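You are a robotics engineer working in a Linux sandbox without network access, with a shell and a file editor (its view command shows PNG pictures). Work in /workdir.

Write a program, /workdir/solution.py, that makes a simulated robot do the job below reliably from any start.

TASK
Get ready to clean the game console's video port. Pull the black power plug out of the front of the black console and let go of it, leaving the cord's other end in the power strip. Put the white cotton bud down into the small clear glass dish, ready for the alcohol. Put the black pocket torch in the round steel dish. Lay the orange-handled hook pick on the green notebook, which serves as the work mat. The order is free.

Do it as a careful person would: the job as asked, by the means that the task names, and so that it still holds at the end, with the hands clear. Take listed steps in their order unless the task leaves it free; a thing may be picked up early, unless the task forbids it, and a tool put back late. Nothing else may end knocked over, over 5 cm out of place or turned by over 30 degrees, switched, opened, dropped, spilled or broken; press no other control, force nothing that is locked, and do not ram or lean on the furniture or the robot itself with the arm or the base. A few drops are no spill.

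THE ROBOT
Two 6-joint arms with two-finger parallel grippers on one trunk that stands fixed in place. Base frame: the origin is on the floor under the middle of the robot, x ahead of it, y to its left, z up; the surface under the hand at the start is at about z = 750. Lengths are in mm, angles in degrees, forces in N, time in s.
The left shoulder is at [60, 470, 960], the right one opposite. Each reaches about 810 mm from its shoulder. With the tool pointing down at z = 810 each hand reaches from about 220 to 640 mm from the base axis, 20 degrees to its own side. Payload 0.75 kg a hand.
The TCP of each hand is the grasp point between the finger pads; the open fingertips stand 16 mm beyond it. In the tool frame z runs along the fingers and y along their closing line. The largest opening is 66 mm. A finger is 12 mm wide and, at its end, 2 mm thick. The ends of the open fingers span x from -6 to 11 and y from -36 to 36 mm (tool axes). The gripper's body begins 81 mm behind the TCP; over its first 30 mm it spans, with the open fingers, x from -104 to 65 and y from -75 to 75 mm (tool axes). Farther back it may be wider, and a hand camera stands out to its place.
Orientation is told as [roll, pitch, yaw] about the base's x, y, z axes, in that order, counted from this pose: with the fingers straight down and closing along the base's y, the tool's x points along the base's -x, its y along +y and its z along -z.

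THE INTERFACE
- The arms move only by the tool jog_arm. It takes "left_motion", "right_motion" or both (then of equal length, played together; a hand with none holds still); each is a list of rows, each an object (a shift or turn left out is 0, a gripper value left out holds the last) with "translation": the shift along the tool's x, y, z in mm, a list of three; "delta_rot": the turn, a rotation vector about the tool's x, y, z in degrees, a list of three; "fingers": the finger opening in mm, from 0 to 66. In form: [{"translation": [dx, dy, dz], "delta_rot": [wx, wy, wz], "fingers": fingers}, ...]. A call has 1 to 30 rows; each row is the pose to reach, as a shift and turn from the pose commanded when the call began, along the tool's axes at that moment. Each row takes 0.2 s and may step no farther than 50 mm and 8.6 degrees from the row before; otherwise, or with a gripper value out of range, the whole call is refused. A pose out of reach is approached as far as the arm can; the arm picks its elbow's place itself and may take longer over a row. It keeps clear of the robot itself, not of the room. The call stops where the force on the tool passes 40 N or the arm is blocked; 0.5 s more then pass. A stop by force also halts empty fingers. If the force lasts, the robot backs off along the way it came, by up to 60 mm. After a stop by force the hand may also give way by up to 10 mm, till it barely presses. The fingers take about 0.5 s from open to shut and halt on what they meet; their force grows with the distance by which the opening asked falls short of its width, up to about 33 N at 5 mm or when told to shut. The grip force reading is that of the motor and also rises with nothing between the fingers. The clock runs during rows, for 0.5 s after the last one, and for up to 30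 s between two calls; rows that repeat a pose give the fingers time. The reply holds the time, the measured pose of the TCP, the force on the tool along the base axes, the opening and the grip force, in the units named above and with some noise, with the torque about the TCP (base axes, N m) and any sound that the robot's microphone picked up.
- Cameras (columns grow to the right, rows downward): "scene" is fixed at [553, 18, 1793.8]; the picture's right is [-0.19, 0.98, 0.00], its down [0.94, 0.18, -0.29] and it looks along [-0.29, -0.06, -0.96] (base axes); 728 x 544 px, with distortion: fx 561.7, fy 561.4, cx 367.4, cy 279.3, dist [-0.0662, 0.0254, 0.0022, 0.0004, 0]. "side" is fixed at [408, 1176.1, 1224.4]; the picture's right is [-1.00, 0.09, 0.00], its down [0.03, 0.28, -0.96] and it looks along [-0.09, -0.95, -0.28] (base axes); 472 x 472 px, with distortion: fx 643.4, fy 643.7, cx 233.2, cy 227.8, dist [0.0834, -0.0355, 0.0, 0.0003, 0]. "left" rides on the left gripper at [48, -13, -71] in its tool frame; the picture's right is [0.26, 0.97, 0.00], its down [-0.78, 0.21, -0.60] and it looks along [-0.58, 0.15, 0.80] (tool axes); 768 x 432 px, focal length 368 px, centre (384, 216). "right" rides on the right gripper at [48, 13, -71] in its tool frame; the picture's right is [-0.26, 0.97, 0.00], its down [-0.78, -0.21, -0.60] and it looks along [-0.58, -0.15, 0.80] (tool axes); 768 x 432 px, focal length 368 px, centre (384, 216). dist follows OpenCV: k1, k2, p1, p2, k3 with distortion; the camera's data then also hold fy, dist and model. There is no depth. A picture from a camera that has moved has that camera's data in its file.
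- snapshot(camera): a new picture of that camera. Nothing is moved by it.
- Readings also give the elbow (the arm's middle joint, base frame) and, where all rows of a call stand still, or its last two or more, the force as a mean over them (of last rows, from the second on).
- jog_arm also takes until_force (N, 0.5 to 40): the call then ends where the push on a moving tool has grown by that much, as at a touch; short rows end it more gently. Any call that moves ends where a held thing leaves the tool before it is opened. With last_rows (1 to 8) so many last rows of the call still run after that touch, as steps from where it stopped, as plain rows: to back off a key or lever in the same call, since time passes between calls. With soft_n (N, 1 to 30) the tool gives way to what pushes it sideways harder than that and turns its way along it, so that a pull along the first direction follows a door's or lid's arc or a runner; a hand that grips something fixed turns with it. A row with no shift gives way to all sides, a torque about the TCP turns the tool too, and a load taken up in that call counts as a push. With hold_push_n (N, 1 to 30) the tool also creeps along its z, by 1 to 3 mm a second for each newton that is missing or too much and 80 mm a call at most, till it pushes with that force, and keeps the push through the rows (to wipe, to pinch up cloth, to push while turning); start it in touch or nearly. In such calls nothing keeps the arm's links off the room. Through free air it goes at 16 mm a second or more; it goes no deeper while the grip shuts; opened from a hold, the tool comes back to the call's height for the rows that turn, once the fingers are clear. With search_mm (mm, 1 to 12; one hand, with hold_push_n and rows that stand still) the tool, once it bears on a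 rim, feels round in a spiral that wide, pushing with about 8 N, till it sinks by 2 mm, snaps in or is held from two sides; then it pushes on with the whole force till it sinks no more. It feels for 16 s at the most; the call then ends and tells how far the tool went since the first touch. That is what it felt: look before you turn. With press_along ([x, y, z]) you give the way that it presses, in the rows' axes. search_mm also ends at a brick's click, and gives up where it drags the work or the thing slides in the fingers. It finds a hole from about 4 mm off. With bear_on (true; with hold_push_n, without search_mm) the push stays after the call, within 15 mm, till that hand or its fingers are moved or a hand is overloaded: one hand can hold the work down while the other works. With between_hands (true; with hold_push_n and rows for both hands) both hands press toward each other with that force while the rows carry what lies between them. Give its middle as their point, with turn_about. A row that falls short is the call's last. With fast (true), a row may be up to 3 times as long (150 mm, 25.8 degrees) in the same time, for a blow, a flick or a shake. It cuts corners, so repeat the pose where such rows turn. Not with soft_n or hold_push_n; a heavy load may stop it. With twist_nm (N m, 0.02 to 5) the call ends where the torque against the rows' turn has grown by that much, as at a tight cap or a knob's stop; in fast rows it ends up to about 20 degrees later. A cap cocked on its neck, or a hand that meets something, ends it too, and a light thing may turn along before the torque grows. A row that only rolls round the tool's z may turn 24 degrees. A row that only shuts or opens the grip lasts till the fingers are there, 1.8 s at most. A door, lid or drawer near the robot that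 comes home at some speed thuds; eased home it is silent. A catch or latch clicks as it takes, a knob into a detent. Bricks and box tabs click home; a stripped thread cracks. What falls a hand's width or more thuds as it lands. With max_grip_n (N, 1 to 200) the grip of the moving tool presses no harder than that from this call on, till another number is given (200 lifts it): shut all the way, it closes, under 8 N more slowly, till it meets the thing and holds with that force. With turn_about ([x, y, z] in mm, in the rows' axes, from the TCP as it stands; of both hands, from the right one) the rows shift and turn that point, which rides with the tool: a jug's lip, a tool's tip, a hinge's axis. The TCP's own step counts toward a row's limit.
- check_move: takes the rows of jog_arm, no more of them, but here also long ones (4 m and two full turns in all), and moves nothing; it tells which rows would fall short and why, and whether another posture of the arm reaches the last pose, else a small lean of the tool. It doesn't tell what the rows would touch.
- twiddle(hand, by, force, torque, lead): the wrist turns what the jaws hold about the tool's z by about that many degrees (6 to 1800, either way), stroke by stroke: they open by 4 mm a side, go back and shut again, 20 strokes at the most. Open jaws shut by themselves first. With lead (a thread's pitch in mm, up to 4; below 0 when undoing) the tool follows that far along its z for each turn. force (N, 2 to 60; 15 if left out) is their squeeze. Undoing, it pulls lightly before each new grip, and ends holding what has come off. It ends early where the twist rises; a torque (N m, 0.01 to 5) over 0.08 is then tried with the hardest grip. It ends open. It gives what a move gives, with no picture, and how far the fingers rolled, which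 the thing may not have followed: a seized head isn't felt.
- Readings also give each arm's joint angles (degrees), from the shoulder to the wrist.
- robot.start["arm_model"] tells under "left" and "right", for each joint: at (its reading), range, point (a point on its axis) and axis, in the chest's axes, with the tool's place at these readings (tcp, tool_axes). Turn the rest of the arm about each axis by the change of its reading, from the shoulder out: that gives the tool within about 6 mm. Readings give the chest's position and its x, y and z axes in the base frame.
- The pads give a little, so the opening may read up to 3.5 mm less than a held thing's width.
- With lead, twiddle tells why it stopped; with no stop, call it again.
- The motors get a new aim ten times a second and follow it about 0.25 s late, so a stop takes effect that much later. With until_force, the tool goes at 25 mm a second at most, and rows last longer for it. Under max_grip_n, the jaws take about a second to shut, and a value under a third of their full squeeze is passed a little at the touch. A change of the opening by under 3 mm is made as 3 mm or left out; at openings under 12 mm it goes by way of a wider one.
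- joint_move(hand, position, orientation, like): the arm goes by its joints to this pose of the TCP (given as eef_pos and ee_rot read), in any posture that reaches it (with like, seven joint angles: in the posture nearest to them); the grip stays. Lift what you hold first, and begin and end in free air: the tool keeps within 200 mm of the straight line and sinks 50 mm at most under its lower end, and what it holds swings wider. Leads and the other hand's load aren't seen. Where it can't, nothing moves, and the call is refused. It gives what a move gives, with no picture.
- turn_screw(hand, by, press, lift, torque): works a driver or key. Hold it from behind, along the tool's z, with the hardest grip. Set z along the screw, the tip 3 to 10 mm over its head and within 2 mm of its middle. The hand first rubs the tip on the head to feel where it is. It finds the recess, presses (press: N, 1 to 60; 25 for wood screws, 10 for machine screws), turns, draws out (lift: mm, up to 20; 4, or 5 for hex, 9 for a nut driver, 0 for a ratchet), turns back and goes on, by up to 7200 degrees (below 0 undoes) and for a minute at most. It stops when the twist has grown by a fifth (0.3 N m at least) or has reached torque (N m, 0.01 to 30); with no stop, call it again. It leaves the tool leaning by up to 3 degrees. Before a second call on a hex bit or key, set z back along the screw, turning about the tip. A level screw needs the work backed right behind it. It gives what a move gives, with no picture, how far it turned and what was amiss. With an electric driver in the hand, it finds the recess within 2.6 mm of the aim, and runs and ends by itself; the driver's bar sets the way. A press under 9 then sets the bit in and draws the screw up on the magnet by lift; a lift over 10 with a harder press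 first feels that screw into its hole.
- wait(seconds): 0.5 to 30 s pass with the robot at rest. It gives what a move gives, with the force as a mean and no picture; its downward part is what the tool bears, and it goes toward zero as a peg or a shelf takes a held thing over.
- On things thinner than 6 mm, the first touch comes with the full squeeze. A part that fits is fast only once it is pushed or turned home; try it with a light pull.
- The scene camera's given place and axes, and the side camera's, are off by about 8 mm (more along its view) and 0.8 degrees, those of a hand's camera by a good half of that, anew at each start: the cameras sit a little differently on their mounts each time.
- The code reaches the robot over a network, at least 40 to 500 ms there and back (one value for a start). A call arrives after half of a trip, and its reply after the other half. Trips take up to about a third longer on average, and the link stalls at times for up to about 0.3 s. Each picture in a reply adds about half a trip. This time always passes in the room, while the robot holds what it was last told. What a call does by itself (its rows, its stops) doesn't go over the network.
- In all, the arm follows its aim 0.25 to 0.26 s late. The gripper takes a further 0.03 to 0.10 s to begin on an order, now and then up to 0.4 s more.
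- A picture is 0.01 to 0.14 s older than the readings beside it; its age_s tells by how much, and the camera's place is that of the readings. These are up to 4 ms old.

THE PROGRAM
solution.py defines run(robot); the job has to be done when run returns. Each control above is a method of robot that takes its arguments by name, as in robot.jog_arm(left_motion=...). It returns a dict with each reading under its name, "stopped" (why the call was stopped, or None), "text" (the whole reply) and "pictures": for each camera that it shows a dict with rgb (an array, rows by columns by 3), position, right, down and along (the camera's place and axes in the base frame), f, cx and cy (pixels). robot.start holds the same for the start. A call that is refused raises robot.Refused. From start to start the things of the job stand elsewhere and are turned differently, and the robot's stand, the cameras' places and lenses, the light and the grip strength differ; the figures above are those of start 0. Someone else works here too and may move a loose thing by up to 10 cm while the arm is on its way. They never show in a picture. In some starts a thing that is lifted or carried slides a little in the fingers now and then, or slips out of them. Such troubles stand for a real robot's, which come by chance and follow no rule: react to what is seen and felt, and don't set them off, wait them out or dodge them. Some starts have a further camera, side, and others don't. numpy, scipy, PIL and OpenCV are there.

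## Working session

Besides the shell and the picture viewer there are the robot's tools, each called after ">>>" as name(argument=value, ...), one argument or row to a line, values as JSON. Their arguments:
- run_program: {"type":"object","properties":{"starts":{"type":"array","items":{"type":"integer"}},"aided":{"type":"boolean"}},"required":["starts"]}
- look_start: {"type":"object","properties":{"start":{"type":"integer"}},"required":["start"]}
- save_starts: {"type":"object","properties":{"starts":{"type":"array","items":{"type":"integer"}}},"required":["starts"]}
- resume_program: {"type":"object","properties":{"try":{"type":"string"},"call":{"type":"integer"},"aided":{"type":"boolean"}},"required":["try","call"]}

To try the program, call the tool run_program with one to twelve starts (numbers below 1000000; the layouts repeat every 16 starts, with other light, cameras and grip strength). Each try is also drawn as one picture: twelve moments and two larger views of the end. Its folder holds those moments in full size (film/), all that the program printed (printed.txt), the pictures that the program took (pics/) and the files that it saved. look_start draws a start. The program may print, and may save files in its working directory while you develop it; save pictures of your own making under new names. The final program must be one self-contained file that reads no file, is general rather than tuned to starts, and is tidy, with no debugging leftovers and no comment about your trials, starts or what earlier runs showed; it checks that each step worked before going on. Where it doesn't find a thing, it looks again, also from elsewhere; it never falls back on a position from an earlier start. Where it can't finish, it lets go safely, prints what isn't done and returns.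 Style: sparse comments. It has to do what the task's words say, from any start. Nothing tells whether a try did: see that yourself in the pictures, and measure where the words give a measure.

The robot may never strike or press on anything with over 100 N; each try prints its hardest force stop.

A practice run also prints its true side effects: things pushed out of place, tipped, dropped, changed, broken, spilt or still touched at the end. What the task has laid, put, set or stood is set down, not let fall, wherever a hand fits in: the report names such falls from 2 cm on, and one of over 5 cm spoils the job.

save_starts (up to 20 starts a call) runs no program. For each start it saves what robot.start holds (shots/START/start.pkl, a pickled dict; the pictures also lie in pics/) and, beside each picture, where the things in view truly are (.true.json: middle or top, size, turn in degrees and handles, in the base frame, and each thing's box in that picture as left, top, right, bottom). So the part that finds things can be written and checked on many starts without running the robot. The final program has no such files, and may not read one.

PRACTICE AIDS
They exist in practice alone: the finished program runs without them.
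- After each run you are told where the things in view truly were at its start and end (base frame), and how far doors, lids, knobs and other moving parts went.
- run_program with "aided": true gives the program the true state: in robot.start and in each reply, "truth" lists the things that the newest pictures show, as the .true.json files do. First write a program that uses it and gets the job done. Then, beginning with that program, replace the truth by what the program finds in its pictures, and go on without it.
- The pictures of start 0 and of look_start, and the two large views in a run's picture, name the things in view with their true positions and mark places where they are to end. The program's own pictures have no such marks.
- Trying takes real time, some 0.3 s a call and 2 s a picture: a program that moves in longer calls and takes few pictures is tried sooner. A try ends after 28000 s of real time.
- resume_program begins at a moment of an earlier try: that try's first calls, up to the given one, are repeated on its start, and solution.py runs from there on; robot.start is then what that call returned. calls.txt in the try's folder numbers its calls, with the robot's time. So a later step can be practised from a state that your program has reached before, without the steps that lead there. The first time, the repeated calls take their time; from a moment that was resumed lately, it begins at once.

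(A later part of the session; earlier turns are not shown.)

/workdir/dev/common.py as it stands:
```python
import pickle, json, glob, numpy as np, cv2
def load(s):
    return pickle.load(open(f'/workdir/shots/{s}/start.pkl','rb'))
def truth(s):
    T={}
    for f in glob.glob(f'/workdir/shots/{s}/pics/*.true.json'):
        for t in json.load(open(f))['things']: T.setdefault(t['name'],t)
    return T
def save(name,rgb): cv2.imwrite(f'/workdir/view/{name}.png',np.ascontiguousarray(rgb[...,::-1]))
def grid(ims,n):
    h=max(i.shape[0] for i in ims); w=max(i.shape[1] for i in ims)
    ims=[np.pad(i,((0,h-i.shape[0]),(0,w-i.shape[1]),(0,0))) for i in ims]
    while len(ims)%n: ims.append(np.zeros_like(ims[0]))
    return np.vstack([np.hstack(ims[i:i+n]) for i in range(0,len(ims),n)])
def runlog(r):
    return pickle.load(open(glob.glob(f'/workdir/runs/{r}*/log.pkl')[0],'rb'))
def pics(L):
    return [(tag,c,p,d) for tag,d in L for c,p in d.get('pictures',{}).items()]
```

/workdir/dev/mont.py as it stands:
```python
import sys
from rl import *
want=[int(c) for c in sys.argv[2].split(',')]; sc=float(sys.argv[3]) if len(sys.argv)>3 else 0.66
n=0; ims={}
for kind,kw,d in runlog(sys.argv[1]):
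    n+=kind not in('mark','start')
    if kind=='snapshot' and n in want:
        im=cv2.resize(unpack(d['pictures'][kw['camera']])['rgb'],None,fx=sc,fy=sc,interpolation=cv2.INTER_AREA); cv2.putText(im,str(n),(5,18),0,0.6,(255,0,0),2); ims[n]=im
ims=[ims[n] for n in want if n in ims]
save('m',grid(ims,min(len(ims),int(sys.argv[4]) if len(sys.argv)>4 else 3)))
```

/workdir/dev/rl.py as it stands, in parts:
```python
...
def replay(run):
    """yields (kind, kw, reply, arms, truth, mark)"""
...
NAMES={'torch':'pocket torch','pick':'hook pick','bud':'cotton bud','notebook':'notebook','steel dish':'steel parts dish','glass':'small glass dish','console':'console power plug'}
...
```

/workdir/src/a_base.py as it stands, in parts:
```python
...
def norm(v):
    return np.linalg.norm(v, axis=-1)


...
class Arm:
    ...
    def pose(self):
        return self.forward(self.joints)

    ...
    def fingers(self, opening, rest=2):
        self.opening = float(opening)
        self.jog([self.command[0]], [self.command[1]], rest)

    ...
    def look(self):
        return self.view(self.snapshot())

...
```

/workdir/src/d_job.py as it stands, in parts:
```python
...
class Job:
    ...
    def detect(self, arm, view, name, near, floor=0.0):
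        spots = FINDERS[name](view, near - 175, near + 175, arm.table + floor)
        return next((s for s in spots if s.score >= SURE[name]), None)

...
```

>>> run_program(
  starts=[17,18,19,21],
  aided=true,
)

```text
start 17: the program ran to its end; ended at 632 s after 350 calls; force stops 2, the hardest at 40 N; side effects: none; picture: runs/008_start17/film.png
truly, at the start (base frame, mm): console power plug middle [607.0, -98.0, 779.0], turned -90.0 degrees; cotton bud middle [314.0, 52.0, 752.0], turned -20.0 degrees; small glass dish middle [489.0, -17.0, 767.0], turned 123.0 degrees; pocket torch middle [431.0, -220.0, 760.0], turned -91.0 degrees; steel parts dish middle [309.0, -276.0, 771.0], turned 96.0 degrees; hook pick middle [346.0, -73.0, 758.0], turned 31.0 degrees; notebook middle [349.0, 267.0, 756.0], turned -178.0 degrees; torch button middle [430.0, -235.0, 770.0], slid to -0.0 (shut 0.0, open 2.0); console video plug middle [515.0, 97.0, 755.0], turned -140.0 degrees; wooden toothpick middle [465.0, -253.0, 753.0], turned 13.0 degrees; bottle cap middle [635.0, -322.0, 937.0], turned -102.0 degrees
truly, at the end (base frame, mm): console power plug middle [593.0, -85.0, 760.0], turned -76.0 degrees; cotton bud middle [501.0, -20.0, 779.0], turned -20.0 degrees; small glass dish middle [489.0, -17.0, 767.0], turned 123.0 degrees; pocket torch middle [298.0, -361.0, 774.0], turned 159.0 degrees; steel parts dish middle [295.0, -362.0, 771.0], turned 96.0 degrees; hook pick middle [340.0, 269.0, 771.0], turned 90.0 degrees; notebook middle [347.0, 266.0, 756.0], turned -178.0 degrees; left thumb stick middle [507.0, 579.0, 791.0], turned to 0.0 degrees (shut 0.0, open 20.0); right thumb stick middle [507.0, 491.0, 791.0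], turned to 0.0 degrees (shut 0.0, open 20.0); game controller middle [480.0, 535.0, 764.0], turned -90.0 degrees; torch button middle [284.0, -356.0, 784.0], slid to -0.0 (shut 0.0, open 2.0); small usb plug middle [576.0, 448.0, 754.0], turned 175.0 degrees; flowered mug middle [509.0, -770.0, 802.0], turned -132.0 degrees; bottle cap middle [635.0, -322.0, 937.0], turned -102.0 degrees; usb charging lead middle [643.0, 565.0, 752.0]; wooden toothpick middle [466.0, -253.0, 751.0], turned 13.0 degrees
truly, parts that move: torch button slides from 0 (shut) to 2 (open) mm: -0 at the start, -0 to -0 on the way, -0 at the end; left thumb stick turns from 0 (shut) to 20 (open) degrees: 0 at the start, 0 to 0 on the way, 0 at the end; right thumb stick turns from 0 (shut) to 20 (open) degrees: 0 at the start, 0 to 0 on the way, 0 at the end; number four button slides from 0 (shut) to 2 (open) mm: -0 at the start, -0 to -0 on the way, -0 at the end; right stick dome turns from 0 (shut) to 20 (open) degrees: -0 at the start, -0 to -0 on the way, -0 at the end; number three button slides from 0 (shut) to 2 (open) mm: -0 at the start, -0 to -0 on the way, -0 at the end; link button slides from 0 (shut) to 2 (open) mm: -0 at the start, -0 to -0 on the way, -0 at the end; tester switch slides from 0 (shut) to 12 (open) mm: 0 at the start, 0 to 0 on the way, 0 at the end
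Not done: the plug is not pulled (the console was not found).

start 18: the program ran to its end; ended at 1350 s after 685 calls; force stops 2, the hardest at 40 N; side effects: none; picture: runs/008_start18/film.png
truly, at the start (base frame, mm): console power plug middle [657.0, -148.0, 779.0], turned -90.0 degrees; cotton bud middle [405.0, 8.0, 752.0], turned -65.0 degrees; small glass dish middle [323.0, -141.0, 767.0], turned 73.0 degrees; pocket torch middle [481.0, -270.0, 760.0], turned -91.0 degrees; steel parts dish middle [339.0, -387.0, 771.0], turned 56.0 degrees; hook pick middle [386.0, -214.0, 758.0], turned 172.0 degrees; notebook middle [337.0, 211.0, 756.0], turned -86.0 degrees; torch button middle [480.0, -285.0, 770.0], slid to -0.0 (shut 0.0, open 2.0); wooden toothpick middle [515.0, -303.0, 753.0], turned 13.0 degrees; console video plug middle [565.0, 47.0, 755.0], turned -140.0 degrees; bottle cap middle [685.0, -372.0, 937.0], turned -102.0 degrees; alcohol bottle middle [685.0, -372.0, 846.0], turned -102.0 degrees; console power cord middle [692.0, -204.0, 763.0]; console power button middle [722.0, -134.0, 807.0], slid to -0.0 (shut 0.0, open 2.0); video lead middle [662.0, 201.0, 754.0]
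truly, at the end (base frame, mm): console power plug middle [636.0, -141.0, 760.0], turned -70.0 degrees; cotton bud middle [368.0, -385.0, 766.0], turned -59.0 degrees; small glass dish middle [323.0, -141.0, 767.0], turned 73.0 degrees; pocket torch middle [338.0, -386.0, 774.0], turned -80.0 degrees; steel parts dish middle [339.0, -387.0, 771.0], turned 56.0 degrees; hook pick middle [339.0, 216.0, 771.0], turned 1.0 degrees; notebook middle [337.0, 214.0, 756.0], turned -86.0 degrees; torch button middle [341.0, -401.0, 784.0], slid to -0.0 (shut 0.0, open 2.0); number two button middle [532.0, 494.0, 779.0], slid to -0.0 (shut 0.0, open 2.0); number three button middle [532.0, 475.0, 779.0], slid to -0.0 (shut 0.0, open 2.0); left thumb stick middle [557.0, 529.0, 791.0], turned to 0.0 degrees (shut 0.0, open 20.0); number four button middle [532.0, 456.0, 779.0], slid to -0.0 (shut 0.0, open 2.0); left stick dome middle [557.0, 529.0, 778.0], turned to 0.0 degrees (shut 0.0, open 20.0); game controller middle [530.0, 485.0, 764.0], turned -90.0 degrees; link button middle [556.0, 485.0, 779.0], slid to -0.0 (shut 0.0, open 2.0); right thumb stick middle [557.0, 441.0, 791.0], turned to 0.0 degrees (shut 0.0, open 20.0)
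truly, parts that move: torch button slides from 0 (shut) to 2 (open) mm: -0 at the start, -0 to -0 on the way, -0 at the end; console power button slides from 0 (shut) to 2 (open) mm: -0 at the start, -0 to -0 on the way, -0 at the end; number two button slides from 0 (shut) to 2 (open) mm: -0 at the start, -0 to -0 on the way, -0 at the end; number three button slides from 0 (shut) to 2 (open) mm: -0 at the start, -0 to -0 on the way, -0 at the end; left thumb stick turns from 0 (shut) to 20 (open) degrees: 0 at the start, 0 to 0 on the way, 0 at the end; number four button slides from 0 (shut) to 2 (open) mm: -0 at the start, -0 to -0 on the way, -0 at the end; left stick dome turns from 0 (shut) to 20 (open) degrees: 0 at the start, 0 to 0 on the way, 0 at the end; link button slides from 0 (shut) to 2 (open) mm: -0 at the start, -0 to -0 on the way, -0 at the end
Not done: the plug is not pulled (the console was not found).

start 19: the program ran to its end; ended at 807 s after 405 calls; force stops 4, the hardest at 40 N; side effects: none; picture: runs/008_start19/film.png
truly, at the start (base frame, mm): console power plug middle [657.0, -148.0, 779.0], turned -90.0 degrees; cotton bud middle [276.0, 23.0, 752.0], turned 110.0 degrees; small glass dish middle [488.0, -101.0, 767.0], turned -133.0 degrees; pocket torch middle [481.0, -270.0, 760.0], turned -91.0 degrees; steel parts dish middle [314.0, -403.0, 771.0], turned 77.0 degrees; hook pick middle [341.0, -158.0, 758.0], turned 63.0 degrees; notebook middle [344.0, 175.0, 756.0], turned -80.0 degrees; bottle cap middle [685.0, -372.0, 937.0], turned -102.0 degrees; torch button middle [480.0, -285.0, 770.0], slid to -0.0 (shut 0.0, open 2.0); wooden toothpick middle [515.0, -303.0, 753.0], turned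 13.0 degrees; console video plug middle [565.0, 47.0, 755.0], turned -140.0 degrees; alcohol bottle middle [685.0, -372.0, 846.0], turned -102.0 degrees; video lead middle [662.0, 201.0, 754.0]; console power cord middle [692.0, -204.0, 763.0]
truly, at the end (base frame, mm): console power plug middle [635.0, -144.0, 775.0], turned -75.0 degrees; cotton bud middle [500.0, -103.0, 779.0], turned 159.0 degrees; small glass dish middle [488.0, -101.0, 767.0], turned -133.0 degrees; pocket torch middle [320.0, -404.0, 774.0], turned 129.0 degrees; steel parts dish middle [315.0, -401.0, 771.0], turned 77.0 degrees; hook pick middle [340.0, 163.0, 771.0], turned 49.0 degrees; notebook middle [346.0, 171.0, 756.0], turned -80.0 degrees; torch button middle [310.0, -393.0, 784.0], slid to -0.0 (shut 0.0, open 2.0); number one button middle [532.0, 513.0, 779.0], slid to -0.0 (shut 0.0, open 2.0); number two button middle [532.0, 494.0, 779.0], slid to -0.0 (shut 0.0, open 2.0); number three button middle [532.0, 475.0, 779.0], slid to -0.0 (shut 0.0, open 2.0); left thumb stick middle [557.0, 529.0, 791.0], turned to 0.0 degrees (shut 0.0, open 20.0); number four button middle [532.0, 456.0, 779.0], slid to -0.0 (shut 0.0, open 2.0); left stick dome middle [557.0, 529.0, 778.0], turned to -0.0 degrees (shut 0.0, open 20.0); game controller middle [530.0, 485.0, 764.0], turned -90.0 degrees; link button middle [556.0, 485.0, 779.0], slid to -0.0 (shut 0.0, open 2.0)
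truly, parts that move: torch button slides from 0 (shut) to 2 (open) mm: -0 at the start, -0 to -0 on the way, -0 at the end; number one button slides from 0 (shut) to 2 (open) mm: -0 at the start, -0 to -0 on the way, -0 at the end; number two button slides from 0 (shut) to 2 (open) mm: -0 at the start, -0 to -0 on the way, -0 at the end; number three button slides from 0 (shut) to 2 (open) mm: -0 at the start, -0 to -0 on the way, -0 at the end; left thumb stick turns from 0 (shut) to 20 (open) degrees: 0 at the start, 0 to 0 on the way, 0 at the end; number four button slides from 0 (shut) to 2 (open) mm: -0 at the start, -0 to -0 on the way, -0 at the end; left stick dome turns from 0 (shut) to 20 (open) degrees: -0 at the start, -0 to -0 on the way, -0 at the end; link button slides from 0 (shut) to 2 (open) mm: -0 at the start, -0 to -0 on the way, -0 at the end
Not done: the plug is not pulled (the console was not found).

start 21: the program ran to its end; ended at 1330 s after 650 calls; force stops 4, the hardest at 40 N; side effects: parts dish was pushed out of place; torch key was changed; torch is still touched; parts dish was dropped, not set down; picture: runs/008_start21/film.png
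truly, at the start (base frame, mm): console power plug middle [657.0, -148.0, 779.0], turned -90.0 degrees; cotton bud middle [290.0, -4.0, 752.0], turned -136.0 degrees; small glass dish middle [529.0, -232.0, 767.0], turned 94.0 degrees; pocket torch middle [481.0, -270.0, 760.0], turned -91.0 degrees; steel parts dish middle [336.0, -340.0, 771.0], turned -34.0 degrees; hook pick middle [362.0, -130.0, 758.0], turned -17.0 degrees; notebook middle [356.0, 166.0, 756.0], turned 102.0 degrees; torch button middle [480.0, -285.0, 770.0], slid to -0.0 (shut 0.0, open 2.0); wooden toothpick middle [515.0, -302.0, 753.0], turned 13.0 degrees; bottle cap middle [685.0, -372.0, 937.0], turned -102.0 degrees; console video plug middle [565.0, 47.0, 755.0], turned -140.0 degrees; alcohol bottle middle [685.0, -372.0, 846.0], turned -102.0 degrees; console power cord middle [692.0, -204.0, 763.0]; console power button middle [722.0, -134.0, 807.0], slid to -0.0 (shut 0.0, open 2.0); video lead middle [662.0, 202.0, 754.0]; power strip switch middle [772.0, -275.0, 783.0], turned to 12.0 degrees (shut -12.0, open 12.0)
truly, at the end (base frame, mm): console power plug middle [639.0, -146.0, 760.0], turned -74.0 degrees; cotton bud middle [560.0, -237.0, 779.0], turned 138.0 degrees; small glass dish middle [552.0, -229.0, 767.0], turned 108.0 degrees; pocket torch middle [156.0, -233.0, 842.0], turned -144.0 degrees; steel parts dish middle [471.0, 48.0, 771.0], turned -100.0 degrees; hook pick middle [346.0, 173.0, 771.0], turned 70.0 degrees; notebook middle [354.0, 172.0, 756.0], turned 104.0 degrees; number one button middle [532.0, 514.0, 779.0], slid to -0.0 (shut 0.0, open 2.0); number two button middle [532.0, 495.0, 779.0], slid to -0.0 (shut 0.0, open 2.0); number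 three button middle [532.0, 476.0, 779.0], slid to -0.0 (shut 0.0, open 2.0); left thumb stick middle [557.0, 529.0, 791.0], turned to 0.0 degrees (shut 0.0, open 20.0); number four button middle [532.0, 457.0, 779.0], slid to -0.0 (shut 0.0, open 2.0); left stick dome middle [557.0, 529.0, 778.0], turned to 0.0 degrees (shut 0.0, open 20.0); game controller middle [530.0, 485.0, 764.0], turned -90.0 degrees; link button middle [556.0, 485.0, 779.0], slid to -0.0 (shut 0.0, open 2.0); right thumb stick middle [557.0, 441.0, 791.0], turned to 0.0 degrees (shut 0.0, open 20.0)
truly, parts that move: torch button slides from 0 (shut) to 2 (open) mm: -0 at the start, -0 to 0.9 on the way, -0 at the end; console power button slides from 0 (shut) to 2 (open) mm: -0 at the start, -0 to -0 on the way, -0 at the end; power strip switch turns from -12 (shut) to 12 (open) degrees: 12 at the start, 12 to 12 on the way, 12 at the end; number one button slides from 0 (shut) to 2 (open) mm: -0 at the start, -0 to -0 on the way, -0 at the end; number two button slides from 0 (shut) to 2 (open) mm: -0 at the start, -0 to -0 on the way, -0 at the end; number three button slides from 0 (shut) to 2 (open) mm: -0 at the start, -0 to -0 on the way, -0 at the end; left thumb stick turns from 0 (shut) to 20 (open) degrees: 0 at the start, 0 to 0 on the way, 0 at the end; number four button slides from 0 (shut) to 2 (open) mm: -0 at the start, -0 to -0 on the way, -0 at the end
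Not done: the torch is not in the steel dish (the torch was not found).
Not done: the plug is not pulled (the console was not found).
```

```bash
cd /workdir; cat > dev/tr.sh <<'E'
#!/bin/bash
# tr.sh run from to
awk -v a=${2:-0} -v b=${3:-9999} '{c=substr($2,2)+0; if(c>=a&&c<=b) print}' /workdir/runs/$1*/trace.txt | grep -v "look(\|fingers([a-z]*,[1-9]" | sed -E 's/^ *[0-9.]+ //; s/,view,/,/; s/\[([-0-9]+)\.[0-9], ([-0-9]+)\.[0-9], ([-0-9]+)\.[0-9]\]/[\1,\2,\3]/' | awk '/detect.*None/{n++; if(n>2){next}} !/detect.*None/{if(n>2)print "   ...",n,"misses"; n=0} {print}' | cut -c1-130
E
chmod +x dev/tr.sh; dev/tr.sh 008_start21 0 260
```

```text
c2 > overview()
c6 overview() -> True 
c22 calibrate(left,..) -> True [-0.5 -0.6  0.   1.2  0.6 -0.9  2.2  0.5 -8.9  0.4 -0.2 -0.2]
c39 calibrate(right,..) -> True [ 0.2  0.6  0.2 -0.5 -3.3 -1.6 -2.3  3.1  2.7 -0.   0.3  0.4]
c42 detect(right,console,[713,-136,806],0.0) -> Spot(702,-135|-0 s0.97) 
c45 detect(left,notebook,[357,168,763],0.0) -> Spot(356,167|10 s0.97) 
c48 detect(right,steel dish,[346,-351,791],0.0) -> Spot(343,-338|0 s0.78) 
c50 detect(right,torch,[491,-277,760],0.0) -> Spot(488,-270|90 s1.04) 
c52 detect(right,glass,[539,-237,783],0.0) -> Spot(537,-233|0 s0.58) 
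c54 detect(right,pick,[334,-127,758],0.0) -> Spot(335,-122|343 s0.92) 
c56 detect(right,bud,[295,-7,752],0.0) -> Spot(297,-4|44 s0.90) 
c56 is_home(torch) -> False 
c56 > take(torch)
c58 detect(right,torch,[487,-269,760],0.0) -> Spot(486,-270|89 s1.05) 
c72 touch(right,[486,-269,766],R(y89 t-0)) -> -1.7 pos [489.2, -270.5, 764.3] gap 40.8 F2
c73 fingers(right,0) -> None pos [490,-269,768] gap 23.9 F33
c75 holds(right) -> False 
c75 take(torch) TROUBLE the torch is not in the fingers
c75 > recover()
c75 holds(right) -> False 
c76 > release(right,2.3)
c80 is_home(torch) -> False 
c80 > take(torch)
c82 detect(right,torch,[487,-270,814],0.0) -> None 
c84 detect(right,torch,[487,-270,814],0.0) -> Spot(508,-268|96 s0.72) 
c92 touch(right,[508,-271,767],R(y96 t20)) -> 8.2 pos [510.2, -270.8, 775.2] gap 40.0 F0
c92 take(torch) TROUBLE the fingers met something above the torch
c92 > recover()
c93 > release(right,40.0)
c97 is_home(torch) -> False 
c97 > take(torch)
c99 detect(right,torch,[507,-268,758],0.0) -> None 
c101 detect(right,torch,[507,-268,758],0.0) -> Spot(508,-268|96 s0.73) 
c109 touch(right,[508,-271,767],R(y96 t20)) -> 8.4 pos [510.7, -272.4, 775.5] gap 40.0 F1
c109 take(torch) TROUBLE the fingers met something above the torch
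c109 > recover()
c110 > release(right,40.0)
c114 is_home(torch) -> False 
c114 > take(torch)
c116 detect(right,torch,[508,-268,758],0.0) -> None 
c118 detect(right,torch,[508,-268,758],0.0) -> Spot(508,-269|96 s0.75) 
c126 touch(right,[508,-271,767],R(y96 t20)) -> 8.4 pos [508.7, -271.5, 775.5] gap 39.8 F1
c126 take(torch) TROUBLE the fingers met something above the torch
c126 > recover()
c127 > release(right,39.8)
c131 is_home(torch) -> False 
c131 > take(torch)
c133 detect(right,torch,[507,-268,758],0.0) -> None 
c135 detect(right,torch,[507,-268,758],0.0) -> Spot(508,-269|96 s0.74) 
c150 touch(right,[508,-272,767],R(y96 t20)) -> 0.4 pos [514.1, -271.2, 767.5] gap 39.8 F0
c151 fingers(right,0) -> None pos [511,-269,769] gap 25.5 F33
c151 take(torch) TROUBLE the fingers did not shut on the torch
c151 > recover()
c152 > release(right,25.5)
c156 is_home(torch) -> False 
c156 > take(torch)
c159 detect(right,torch,[508,-268,758],0.0) -> Spot(516,-265|95 s0.92) 
c169 touch(right,[517,-269,769],R(y93 t20)) -> 2.7 pos [516.4, -268.1, 772.0] gap 40.0 F0
c170 fingers(right,0) -> None pos [515,-267,773] gap 21.3 F33
c172 holds(right) -> True 
c172 take(torch) -> right 
c172 > deliver(right)
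c174 detect(right,steel dish,[343,-338,791],0.0) -> None 
c178 detect(right,steel dish,[343,-338,791],0.0) -> None 
c178 > overview()
c181 overview() -> True 
c185 detect(right,steel dish,[384,-560,791],0.0) -> None 
c189 detect(right,steel dish,[602,223,791],0.0) -> None 
c191 STOPPED right stopped in row 5 (right hand): the force on the tool passed its limit at 40 N (the readings are from after the 
c191 deliver(right) TROUBLE the right arm was stopped: stopped in row 5 (right hand): the force on the tool passed its limit at 40
c191 > recover()
c191 holds(right) -> False 
c192 is_home(torch) -> False 
c192 > take(torch)
c195 detect(right,torch,[497,-3,940],0.0) -> None 
c198 detect(right,torch,[497,-3,940],0.0) -> Spot(661,-93|86 s0.67 part) 
c200 detect(right,torch,[661,-92,761],0.0) -> None 
c200 > overview()
c202 overview() -> True 
c205 detect(right,torch,[530,40,750],0.0) -> None 
c208 detect(right,torch,[530,-90,750],0.0) -> None 
   ... 9 misses
c225 detect(right,torch,[270,-90,750],0.0) -> Spot(217,-93|95 s0.61 part) 
c227 detect(right,torch,[217,-92,761],0.0) -> None 
c229 detect(right,torch,[270,170,750],13.0) -> Spot(139,286|84 s0.61 part) 
c231 detect(right,torch,[139,285,774],0.0) -> None 
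c233 detect(right,torch,[270,-220,750],0.0) -> None 
   ... 5 misses
c243 detect(right,torch,[270,300,750],0.0) -> Spot(178,360|87 s0.65 part) 
c246 detect(right,torch,[178,360,761],0.0) -> None 
c249 detect(right,torch,[270,-350,750],13.5) -> None 
   ... 5 misses
c256 take(torch) TROUBLE the torch was not found
c256 > recover()
c256 > unplug()
c259 detect(right,console,[701,-134,806],0.0) -> Spot(701,-135|-0 s0.91) 
```

View /workdir/runs/008_start21/film.png

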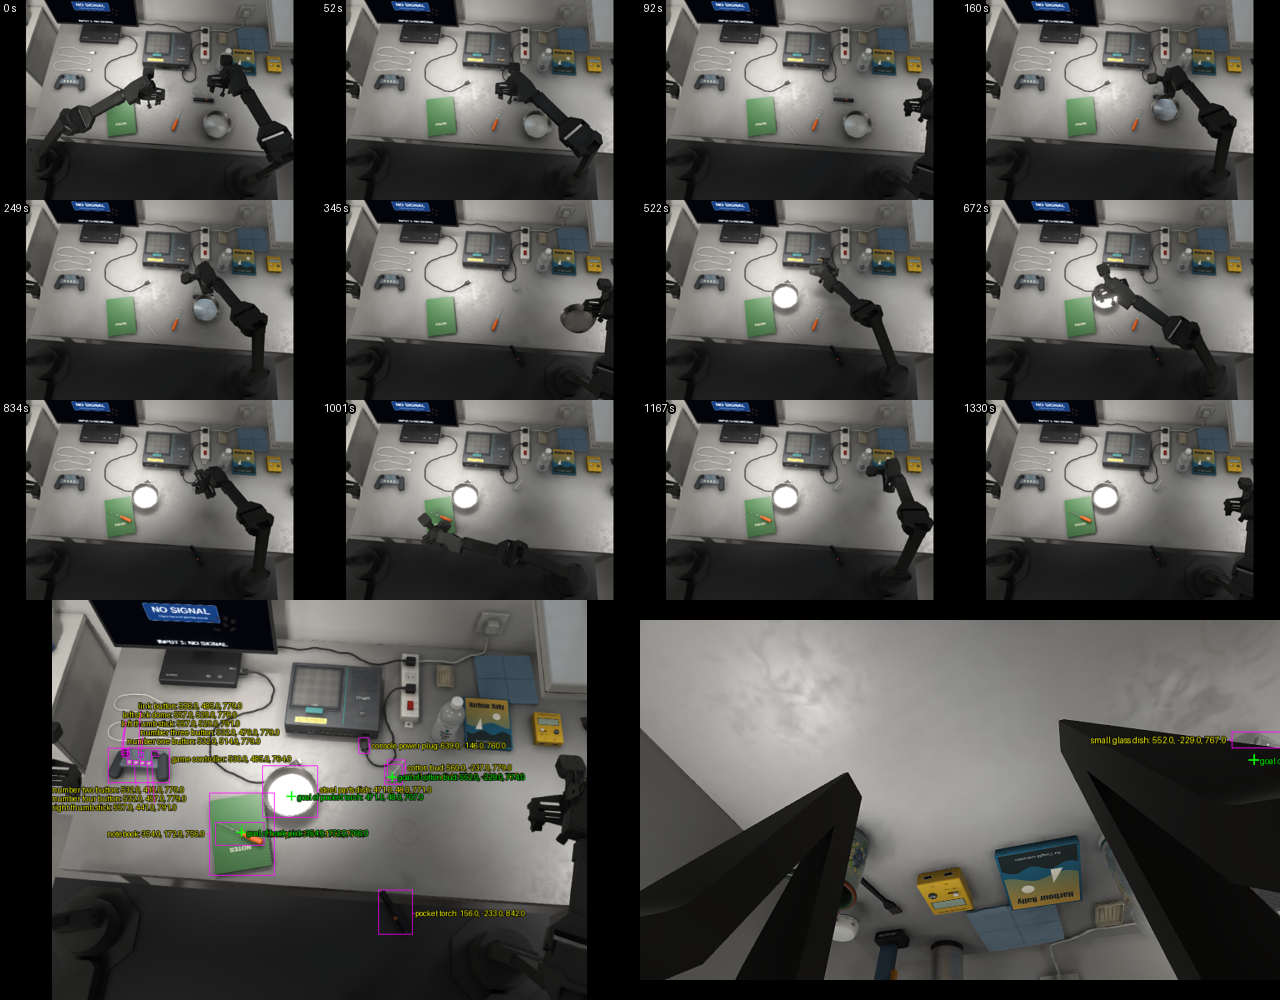

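```bash
cd /workdir/dev; cat > moves.py <<'E'
from rl import *
for run in sys.argv[1].split(','):
  n=0; last={}; lo,hi=(int(sys.argv[2]),int(sys.argv[3])) if len(sys.argv)>3 else (0,9999); print(run)
  for kind,kw,d,A,T,mark in replay(run):
    n+=kind not in('mark','start')
    for t in d.get('truth') or []:
        nm=t['name']
        if nm in NAMES.values():
            c=np.array(t['centre'])
            held=any(np.linalg.norm(a.pose[0]-c)<60 and a.gap<26 for a in A.values())
            if nm in last and np.linalg.norm(c-last[nm][1])>4 and not held and lo<=n<=hi: print('  ',nm,'c%d'%last[nm][0],last[nm][1],'-> c%d'%n,c,'yaw',t['yaw'],'tilt',t['tilt'])
            last[nm]=(n,c)
E
python3 moves.py 008_start21 0 175; python3 moves.py 008_start17,008_start18,008_start19; python3 mont.py 008_start21 50,58,75,82,84,172
```

```text
008_start21
   steel parts dish c58 [ 336. -340.  771.] -> c59 [ 373. -307.  771.] yaw -32.0 tilt 0
   steel parts dish c59 [ 373. -307.  771.] -> c60 [ 395. -288.  771.] yaw -31.0 tilt 0
   steel parts dish c62 [ 396. -288.  772.] -> c63 [ 399. -285.  777.] yaw -34.0 tilt 8
   steel parts dish c72 [ 410. -282.  788.] -> c73 [ 414. -280.  783.] yaw -39.0 tilt 19
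   pocket torch c73 [ 486. -268.  761.] -> c74 [ 501. -268.  760.] yaw -86.0 tilt 59
   steel parts dish c73 [ 414. -280.  783.] -> c74 [ 418. -280.  784.] yaw -41.0 tilt 20
   steel parts dish c79 [ 419. -280.  779.] -> c80 [ 424. -280.  771.] yaw -39.0 tilt 0
   steel parts dish c143 [ 427. -280.  775.] -> c144 [ 429. -280.  779.] yaw -38.0 tilt 11
   steel parts dish c144 [ 429. -280.  779.] -> c145 [ 432. -279.  782.] yaw -39.0 tilt 16
   pocket torch c145 [ 503. -268.  760.] -> c146 [ 509. -267.  760.] yaw -80.0 tilt 63
   steel parts dish c145 [ 432. -279.  782.] -> c146 [ 435. -279.  786.] yaw -40.0 tilt 23
   steel parts dish c150 [ 439. -282.  789.] -> c151 [ 437. -281.  785.] yaw -34.0 tilt 21
   steel parts dish c155 [ 439. -281.  788.] -> c156 [ 425. -282.  771.] yaw -36.0 tilt 0
   steel parts dish c169 [ 428. -283.  775.] -> c170 [ 436. -281.  774.] yaw -34.0 tilt 5
   steel parts dish c170 [ 436. -281.  774.] -> c171 [ 431. -280.  809.] yaw -38.0 tilt 13
   steel parts dish c172 [ 431. -280.  809.] -> c173 [  99. -168.  972.] yaw -65.0 tilt 40
   pocket torch c174 [ 164. -200.  976.] -> c175 [ 156. -233.  842.] yaw -144.0 tilt 63
   steel parts dish c174 [  99. -169.  972.] -> c175 [ 311. -264.  968.] yaw -163.0 tilt 31
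008_start17
   steel parts dish c66 [ 309. -276.  771.] -> c67 [ 304. -305.  771.] yaw 95.0 tilt 0
   steel parts dish c67 [ 304. -305.  771.] -> c68 [ 295. -362.  771.] yaw 96.0 tilt 0
008_start18
   cotton bud c305 [ 557. -234.  913.] -> c306 [ 569. -144.  752.] yaw -180.0 tilt 117
008_start19
```

View /workdir/view/m.png

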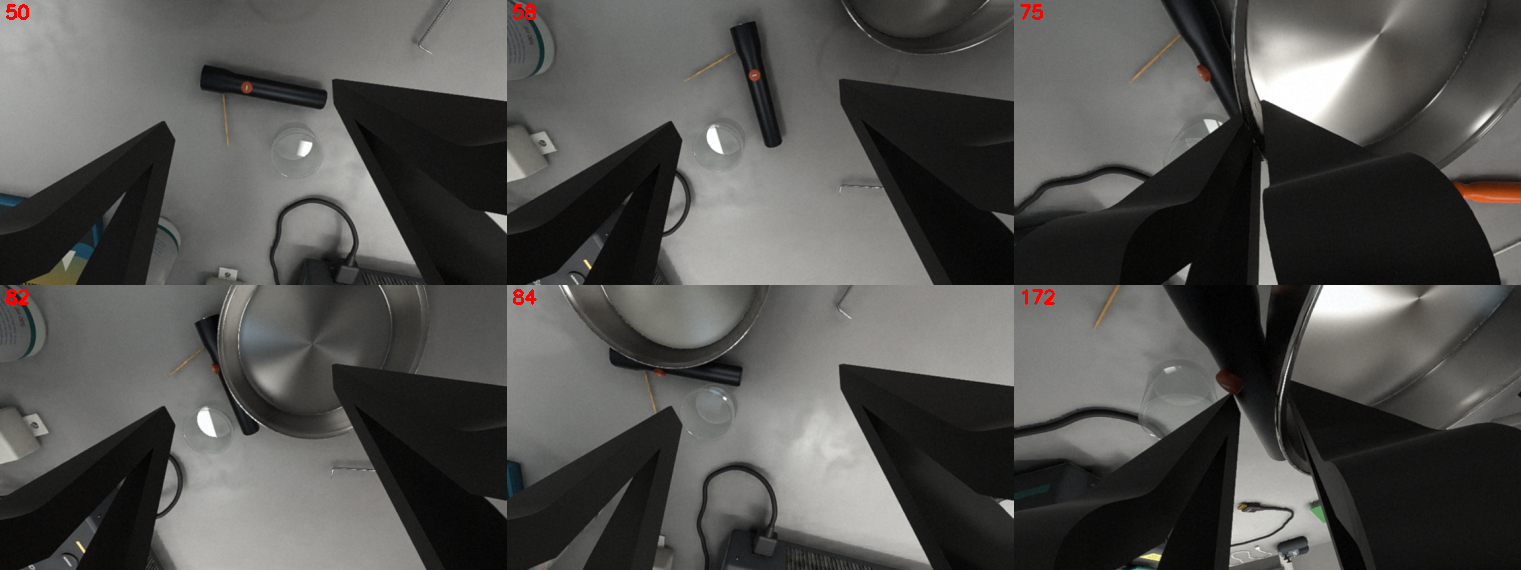

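```bash
cd /workdir; dev/tr.sh 008_start17 57 135 | head -50; echo ======; dev/tr.sh 008_start18 85 120 | head -24; echo ...; dev/tr.sh 008_start18 225 480 | head -90
```

```text
c57 detect(right,pick,[336,-99,758],0.0) -> Spot(326,-94|31 s0.93) 
c61 detect(left,bud,[335,48,752],0.0) -> Spot(312,51|161 s0.89) 
c61 is_home(torch) -> False 
c61 > take(torch)
c66 detect(right,torch,[440,-220,760],0.0) -> Spot(438,-220|89 s1.07) 
c79 touch(right,[438,-220,766],R(y89 t-0)) -> -2.8 pos [438.7, -221.3, 763.2] gap 39.4 F0
c80 fingers(right,0) -> None pos [439,-221,763] gap 16.1 F33
c82 holds(right) -> True 
c82 take(torch) -> right 
c82 > deliver(right)
c85 detect(right,steel dish,[318,-274,791],0.0) -> Spot(305,-362|0 s0.77 part) 
c87 detect(right,steel dish,[305,-362,788],0.0) -> Spot(305,-364|0 s1.01) 
c89 holds(right) -> True 
c98 touch(right,[304,-363,776],R(y-20 t-0)) -> 2.0 pos [305.2, -362.8, 778.7] gap 15.8 F33
c99 > release(right,40)
c105 detect(right,steel dish,[305,-364,788],0.0) -> Spot(305,-360|0 s0.81) 
c107 detect(right,torch,[306,-363,772],13.5) -> Spot(313,-363|159 s0.78) 
c107 is_home(torch) -> True 
c107 > unplug()
c109 detect(right,console,[656,-86,806],0.0) -> Spot(658,-85|-0 s0.96) 
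c115 fingers(right,0) -> None pos [609,-98,783] gap 20.8 F33
c115 > pull(right,[1,-0,0])
c116 STOPPED right stopped in row 6 (right hand): the force on the tool passed its limit at 40 N (the readings are from after the 
c117 fingers(right,0) -> None pos [606,-98,783] gap 20.8 F33
c118 STOPPED right stopped in row 5 (right hand): the force on the tool passed its limit at 40 N (the readings are from after the 
c119 fingers(right,0) -> None pos [601,-98,783] gap 20.8 F33
======
c85 holds(right) -> True 
c85 take(torch) -> right 
c85 > deliver(right)
c88 detect(right,steel dish,[345,-384,791],0.0) -> Spot(345,-388|0 s0.89) 
c90 holds(right) -> True 
c99 touch(right,[345,-388,776],R(y-80 t-0)) -> 2.0 pos [344.5, -389.1, 778.2] gap 15.7 F33
c100 > release(right,40)
c107 detect(right,steel dish,[345,-388,787],0.0) -> Spot(347,-386|0 s0.87) 
c109 detect(right,torch,[344,-388,771],13.5) -> Spot(343,-375|101 s0.83) 
c109 is_home(torch) -> True 
c109 > unplug()
c111 detect(right,console,[701,-136,806],0.0) -> Spot(704,-135|-0 s0.90) 
c117 fingers(right,0) -> None pos [654,-148,780] gap 20.8 F33
c117 > pull(right,[1,-0,0])
c118 STOPPED right stopped in row 7 (right hand): the force on the tool passed its limit at 40 N (the readings are from after the 
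c119 fingers(right,0) -> None pos [648,-148,780] gap 20.8 F33
c120 STOPPED right stopped in row 6 (right hand): the force on the tool passed its limit at 40 N (the readings are from after the 
...
c226 touch(right,[319,-0,762],R(y-150 t-0)) -> -0.6 pos [320.4, -1.0, 762.2] gap 15.4 F32
c227 > release(right,36)
c231 is_home(pick) -> False 
c231 > take(pick)
c238 detect(left,pick,[320,-0,754],0.0) -> Spot(323,-1|210 s0.95) 
c252 touch(left,[322,-0,766],R(y-150 t-0)) -> -5.1 pos [323.1, -0.0, 760.9] gap 36.7 F2
c253 fingers(left,0) -> None pos [322,1,761] gap 15.4 F33
c255 holds(left) -> True 
c255 take(pick) -> left 
c255 > deliver(left)
c260 detect(left,notebook,[347,209,763],0.0) -> Spot(349,208|0 s0.81) 
c263 holds(left) -> True 
c272 touch(left,[312,208,773],R(y-0 t-0)) -> 2.3 pos [311.7, 206.8, 776.2] gap 14.0 F33
c273 > release(left,36)
c280 detect(left,notebook,[349,208,757],0.0) -> Spot(345,210|0 s0.82) 
c282 detect(left,pick,[312,206,768],13.0) -> Spot(313,214|1 s0.97) 
c282 is_home(pick) -> True 
c282 is_home(bud) -> False 
c282 > take(bud)
c286 detect(right,bud,[414,7,752],0.0) -> Spot(413,6|115 s0.85) 
c298 touch(right,[418,-5,762],R(y-65 t-0)) -> -1.3 pos [417.4, -6.1, 761.5] gap 20.8 F3
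c299 fingers(right,0) -> None pos [416,-6,761] gap 1.1 F33
c302 stick_in_fingers 0.226
c302 holds(right) -> True 
c302 take(bud) -> right 
c302 > deliver(right)
c305 detect(right,glass,[636,-195,783],0.0) -> None 
c306 STOPPED right stopped in row 16 (right hand): the held thing left the tool; the commanded pose is now the measured one pos [5
c306 deliver(right) TROUBLE the right arm was stopped: stopped in row 16 (right hand): the held thing left the tool; the commanded
c306 > recover()
c307 stick_in_fingers 0.002
c307 holds(right) -> False 
c308 is_home(bud) -> False 
c308 > take(bud)
c310 detect(right,bud,[594,-138,904],0.0) -> Spot(575,-147|0 s0.97) 
c315 detect(right,bud,[575,-146,748],0.0) -> Spot(573,-146|0 s0.79) 
c322 touch(right,[556,-145,762],R(y-180 t-12)) -> 5.6 pos [557.1, -144.9, 768.1] gap 20.2 F0
c323 fingers(right,0) -> None pos [556,-144,767] gap 0.0 F24
c326 stick_in_fingers 0.221
c326 holds(right) -> True 
c326 take(bud) -> right 
c326 > deliver(right)
c328 detect(right,glass,[636,-195,783],0.0) -> None 
c334 detect(right,glass,[636,-195,783],0.0) -> Spot(611,-174|0 s0.60) 
c338 stick_in_fingers 0.193
c338 holds(right) -> True 
c344 > release(right,16)
c353 detect(right,glass,[611,-174,784],0.0) -> Spot(619,-177|0 s0.56) 
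c362 leaning_bud 0.375
c364 leaning_bud 0.375
c364 leaning_bud 0.530
c364 is_home(bud) -> False 
c364 > take(bud)
c369 detect(right,bud,[622,-176,788],0.0) -> None 
c374 detect(right,bud,[622,-176,788],0.0) -> Spot(575,-146|0 s0.96) 
c378 detect(right,bud,[575,-145,753],0.0) -> None 
c378 > overview()
c381 overview() -> True 
c384 detect(right,bud,[576,-146,752],0.0) -> Spot(575,-144|0 s0.90) 
c402 touch(right,[558,-144,768],R(y-180 t-12)) -> -6.0 pos [561.6, -142.8, 762.1] gap 21.1 F0
c403 fingers(right,0) -> None pos [562,-143,761] gap 1.1 F33
c406 stick_in_fingers 0.203
c406 holds(right) -> True 
c406 take(bud) -> right 
c406 > deliver(right)
c408 detect(right,glass,[618,-177,784],0.0) -> Spot(605,-189|0 s0.61) 
c412 stick_in_fingers 0.240
c412 holds(right) -> True 
c418 > release(right,16)
c426 detect(right,glass,[605,-189,778],0.0) -> Spot(625,-207|0 s0.60) 
c431 leaning_bud 0.221
c433 leaning_bud 0.226
c433 leaning_bud 0.124
c433 is_home(bud) -> False 
c433 > take(bud)
c437 detect(right,bud,[609,-177,783],0.0) -> None 
c441 detect(right,bud,[609,-177,783],0.0) -> Spot(720,-125|88 s0.94) 
c444 detect(right,bud,[720,-125,747],0.0) -> None 
c444 > overview()
c448 overview() -> True 
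c451 detect(right,bud,[617,-170,752],0.0) -> Spot(741,-44|87 s0.83 part) 
c453 detect(right,bud,[741,-43,747],0.0) -> Spot(775,-22|89 s0.99 part) 
c457 detect(right,bud,[395,210,752],13.0) -> None 
c461 detect(right,bud,[530,-220,750],0.0) -> Spot(611,-183|64 s0.74) 
c467 detect(right,bud,[610,-182,747],0.0) -> Spot(610,-168|72 s0.83) 
c469 detect(right,bud,[610,-168,747],0.0) -> Spot(612,-168|69 s0.71) 
```

```bash
cd /workdir; grep -h "glass" runs/008_start18/trace.txt | grep detect | head -4; grep "detect(right,view,console" runs/008_start17/trace.txt | head -5; dev/tr.sh 008_start19 100 140 | head -30; cd dev; python3 - <<'E'
from rl import *
for run,lo,hi in(('008_start17',114,128),('008_start19',110,135)):
  n=0
  for kind,kw,d,A,T,mark in replay(run):
    n+=kind not in('mark','start')
    if lo<=n<=hi and kind=='jog_arm': print(n,len(kw['right_motion']),A['right'].pose[0],np.array(d['right_wrist_force']),d['right_finger_gap'],T['console power plug']['centre'],(d['stopped'] or '')[:20])
    if n==116 and kind=='jog_arm': print(d['stopped'])
E
```

```text
 118.9 c58 detect(right,view,glass,[632.0, -191.0, 783.5],0.0) -> Spot(636,-196|0 s0.62) 
 553.5 c305 detect(right,view,glass,[636.4, -195.6, 783.5],0.0) -> None 
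 596.3 c328 detect(right,view,glass,[636.4, -195.6, 783.5],0.0) -> None 
 611.3 c334 detect(right,view,glass,[636.4, -195.6, 783.5],0.0) -> Spot(611,-174|0 s0.60) 
  79.2 c41 detect(right,view,console,[590.0, -200.0, 750.0],0.0) -> None 
  82.6 c43 detect(right,view,console,[590.0, -70.0, 750.0],0.0) -> Spot(653,-84|0 s0.98) 
  86.1 c45 detect(right,view,console,[653.1, -84.2, 806.0],0.0) -> Spot(657,-87|-0 s0.93) 
 193.1 c109 detect(right,view,console,[656.6, -86.8, 806.0],0.0) -> Spot(658,-85|-0 s0.96) 
 241.2 c145 detect(right,view,console,[658.3, -84.6, 803.2],0.0) -> None 
c100 detect(right,steel dish,[317,-403,786],0.0) -> Spot(317,-400|0 s0.84) 
c102 detect(right,torch,[317,-402,771],13.5) -> Spot(335,-406|160 s0.71) 
c102 is_home(torch) -> False 
c102 > take(torch)
c104 detect(right,torch,[334,-405,769],13.5) -> Spot(320,-402|162 s0.73 part) 
c106 detect(right,torch,[320,-401,769],13.5) -> Spot(322,-402|160 s0.83) 
c115 touch(right,[322,-402,775],R(y-20 t-0)) -> 2.5 pos [322.0, -403.6, 777.7] gap 40.3 F0
c116 fingers(right,0) -> None pos [321,-405,777] gap 15.8 F33
c118 holds(right) -> True 
c118 take(torch) -> right 
c118 > deliver(right)
c120 detect(right,steel dish,[317,-400,786],0.0) -> Spot(318,-403|0 s0.83) 
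c122 holds(right) -> True 
c131 touch(right,[318,-403,775],R(y-40 t-0)) -> 2.3 pos [317.4, -403.6, 777.5] gap 15.8 F34
c132 > release(right,40)
c138 detect(right,steel dish,[318,-403,786],0.0) -> Spot(318,-397|0 s0.88) 
c140 detect(right,torch,[317,-403,771],13.5) -> Spot(294,-380|140 s0.78 part) 
114 4 [609.2 -99.3 783.5] [-23.  -18.1   5. ] 41.9 [607.0, -98.0, 779.0] 
115 6 [609.3 -98.5 783.6] [-18.7 -16.3   6.1] 20.8 [607.0, -98.0, 779.0] 
116 14 [606.6 -98.8 783.6] [-20.3 -18.8  -0.1] 20.8 [605.0, -98.0, 779.0] stopped in row 6 (ri
stopped in row 6 (right hand): the force on the tool passed its limit at 40 N (the readings are from after the stop); the commanded pose is now the measured one
117 3 [606.6 -98.7 783.5] [-3.5 -2.4  0.1] 20.8 [605.0, -98.0, 779.0] 
118 8 [600.7 -98.6 783.3] [-27.7 -22.    3.4] 20.8 [599.0, -98.0, 779.0] stopped in row 5 (ri
119 3 [601.5 -98.3 783.2] [-25.5 -21.6   3.1] 20.8 [599.0, -98.0, 779.0] 
120 4 [ 577.9 -101.   775.5] [20.1 17.4 -5.4] 20.8 [576.0, -101.0, 771.0] 
121 4 [574.2 -99.  776.8] [19.2 18.2 -4.5] 20.8 [572.0, -99.0, 773.0] 
122 9 [581.  -89.9 785.5] [-17.9 -17.5   4.7] 20.8 [579.0, -89.0, 781.0] 
123 2 [580.5 -89.9 783.6] [-16.1 -15.5   5.2] 20.8 [579.0, -90.0, 779.0] 
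124 2 [580.5 -90.1 782.1] [-12.1 -11.9   4.9] 20.8 [579.0, -90.0, 778.0] 
125 2 [580.7 -90.  779.2] [-15.9 -15.    5.5] 20.8 [579.0, -89.0, 775.0] 
126 2 [580.7 -89.7 777.4] [-16.9 -15.4   6.6] 20.8 [579.0, -89.0, 773.0] 
127 2 [581.2 -89.6 776.4] [-12.4 -12.3   5.8] 20.8 [579.0, -89.0, 772.0] 
128 2 [581.1 -89.3 775.1] [-11.7 -10.8   5.9] 20.8 [579.0, -89.0, 770.0] 
110 5 [ 321.9 -402.9  781.5] [4.1 1.9 6.9] 40.0 [657.0, -148.0, 779.0] 
111 2 [ 321.8 -403.2  779.8] [4.4 2.8 6.7] 40.0 [657.0, -148.0, 779.0] 
112 2 [ 321.8 -403.4  777.9] [4.3 1.9 8. ] 40.0 [657.0, -148.0, 779.0] 
113 2 [ 321.9 -403.5  777.8] [ 2.5  3.  16. ] 40.0 [657.0, -148.0, 779.0] 
114 2 [ 322.  -403.6  777.7] [-0.4 -0.2 26.2] 40.3 [657.0, -148.0, 779.0] 
115 1 [ 322.  -403.6  777.7] [ 0.5  0.7 14. ] 40.3 [657.0, -148.0, 779.0] 
116 6 [ 321.2 -405.8  777.6] [ 2.7 -3.2 14. ] 15.8 [657.0, -148.0, 779.0] 
None
117 9 [ 320.3 -403.9  837.4] [ -2.6   0.2 -11.5] 15.8 [657.0, -148.0, 779.0] 
119 14 [ 424.7 -201.2  986.5] [-15.8 -11.3  -6.6] 15.8 [657.0, -148.0, 779.0] 
121 11 [ 317.6 -403.4  829.1] [12.4  5.3 -4.3] 15.8 [657.0, -148.0, 779.0] 
123 4 [ 317.8 -403.6  807. ] [ 3.9 -0.1  6. ] 15.8 [657.0, -148.0, 779.0] 
124 5 [ 317.8 -403.2  792.9] [3.6 0.  6.7] 15.8 [657.0, -148.0, 779.0] 
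125 5 [ 316.9 -403.   784.3] [-0.5  1.2  6.3] 15.8 [657.0, -148.0, 779.0] 
126 2 [ 317.2 -403.3  782.8] [0.9 1.9 5.5] 15.8 [657.0, -148.0, 779.0] 
127 2 [ 317.4 -403.4  780.5] [1.9 0.7 6. ] 15.8 [657.0, -148.0, 779.0] 
128 2 [ 316.8 -403.7  778.2] [-0.7 -0.5  5.8] 15.8 [657.0, -148.0, 779.0] 
129 2 [ 317.2 -403.5  777.6] [-1.9 -1.2 10.7] 15.8 [657.0, -148.0, 779.0] 
130 2 [ 317.4 -403.6  777.5] [-1.1 -1.6 24.1] 15.8 [657.0, -148.0, 779.0] 
131 1 [ 317.4 -403.6  777.5] [-1.6  0.  17.1] 15.8 [657.0, -148.0, 779.0] 
133 2 [ 317.5 -403.3  777.7] [3.9 1.1 2. ] 20.8 [657.0, -148.0, 779.0] 
134 2 [ 317.5 -403.2  777.8] [-3.6 -0.5 -0.7] 31.0 [657.0, -148.0, 779.0] 
135 2 [ 317.7 -403.2  777.9] [5.2 1.5 1.8] 40.0 [657.0, -148.0, 779.0] 
```

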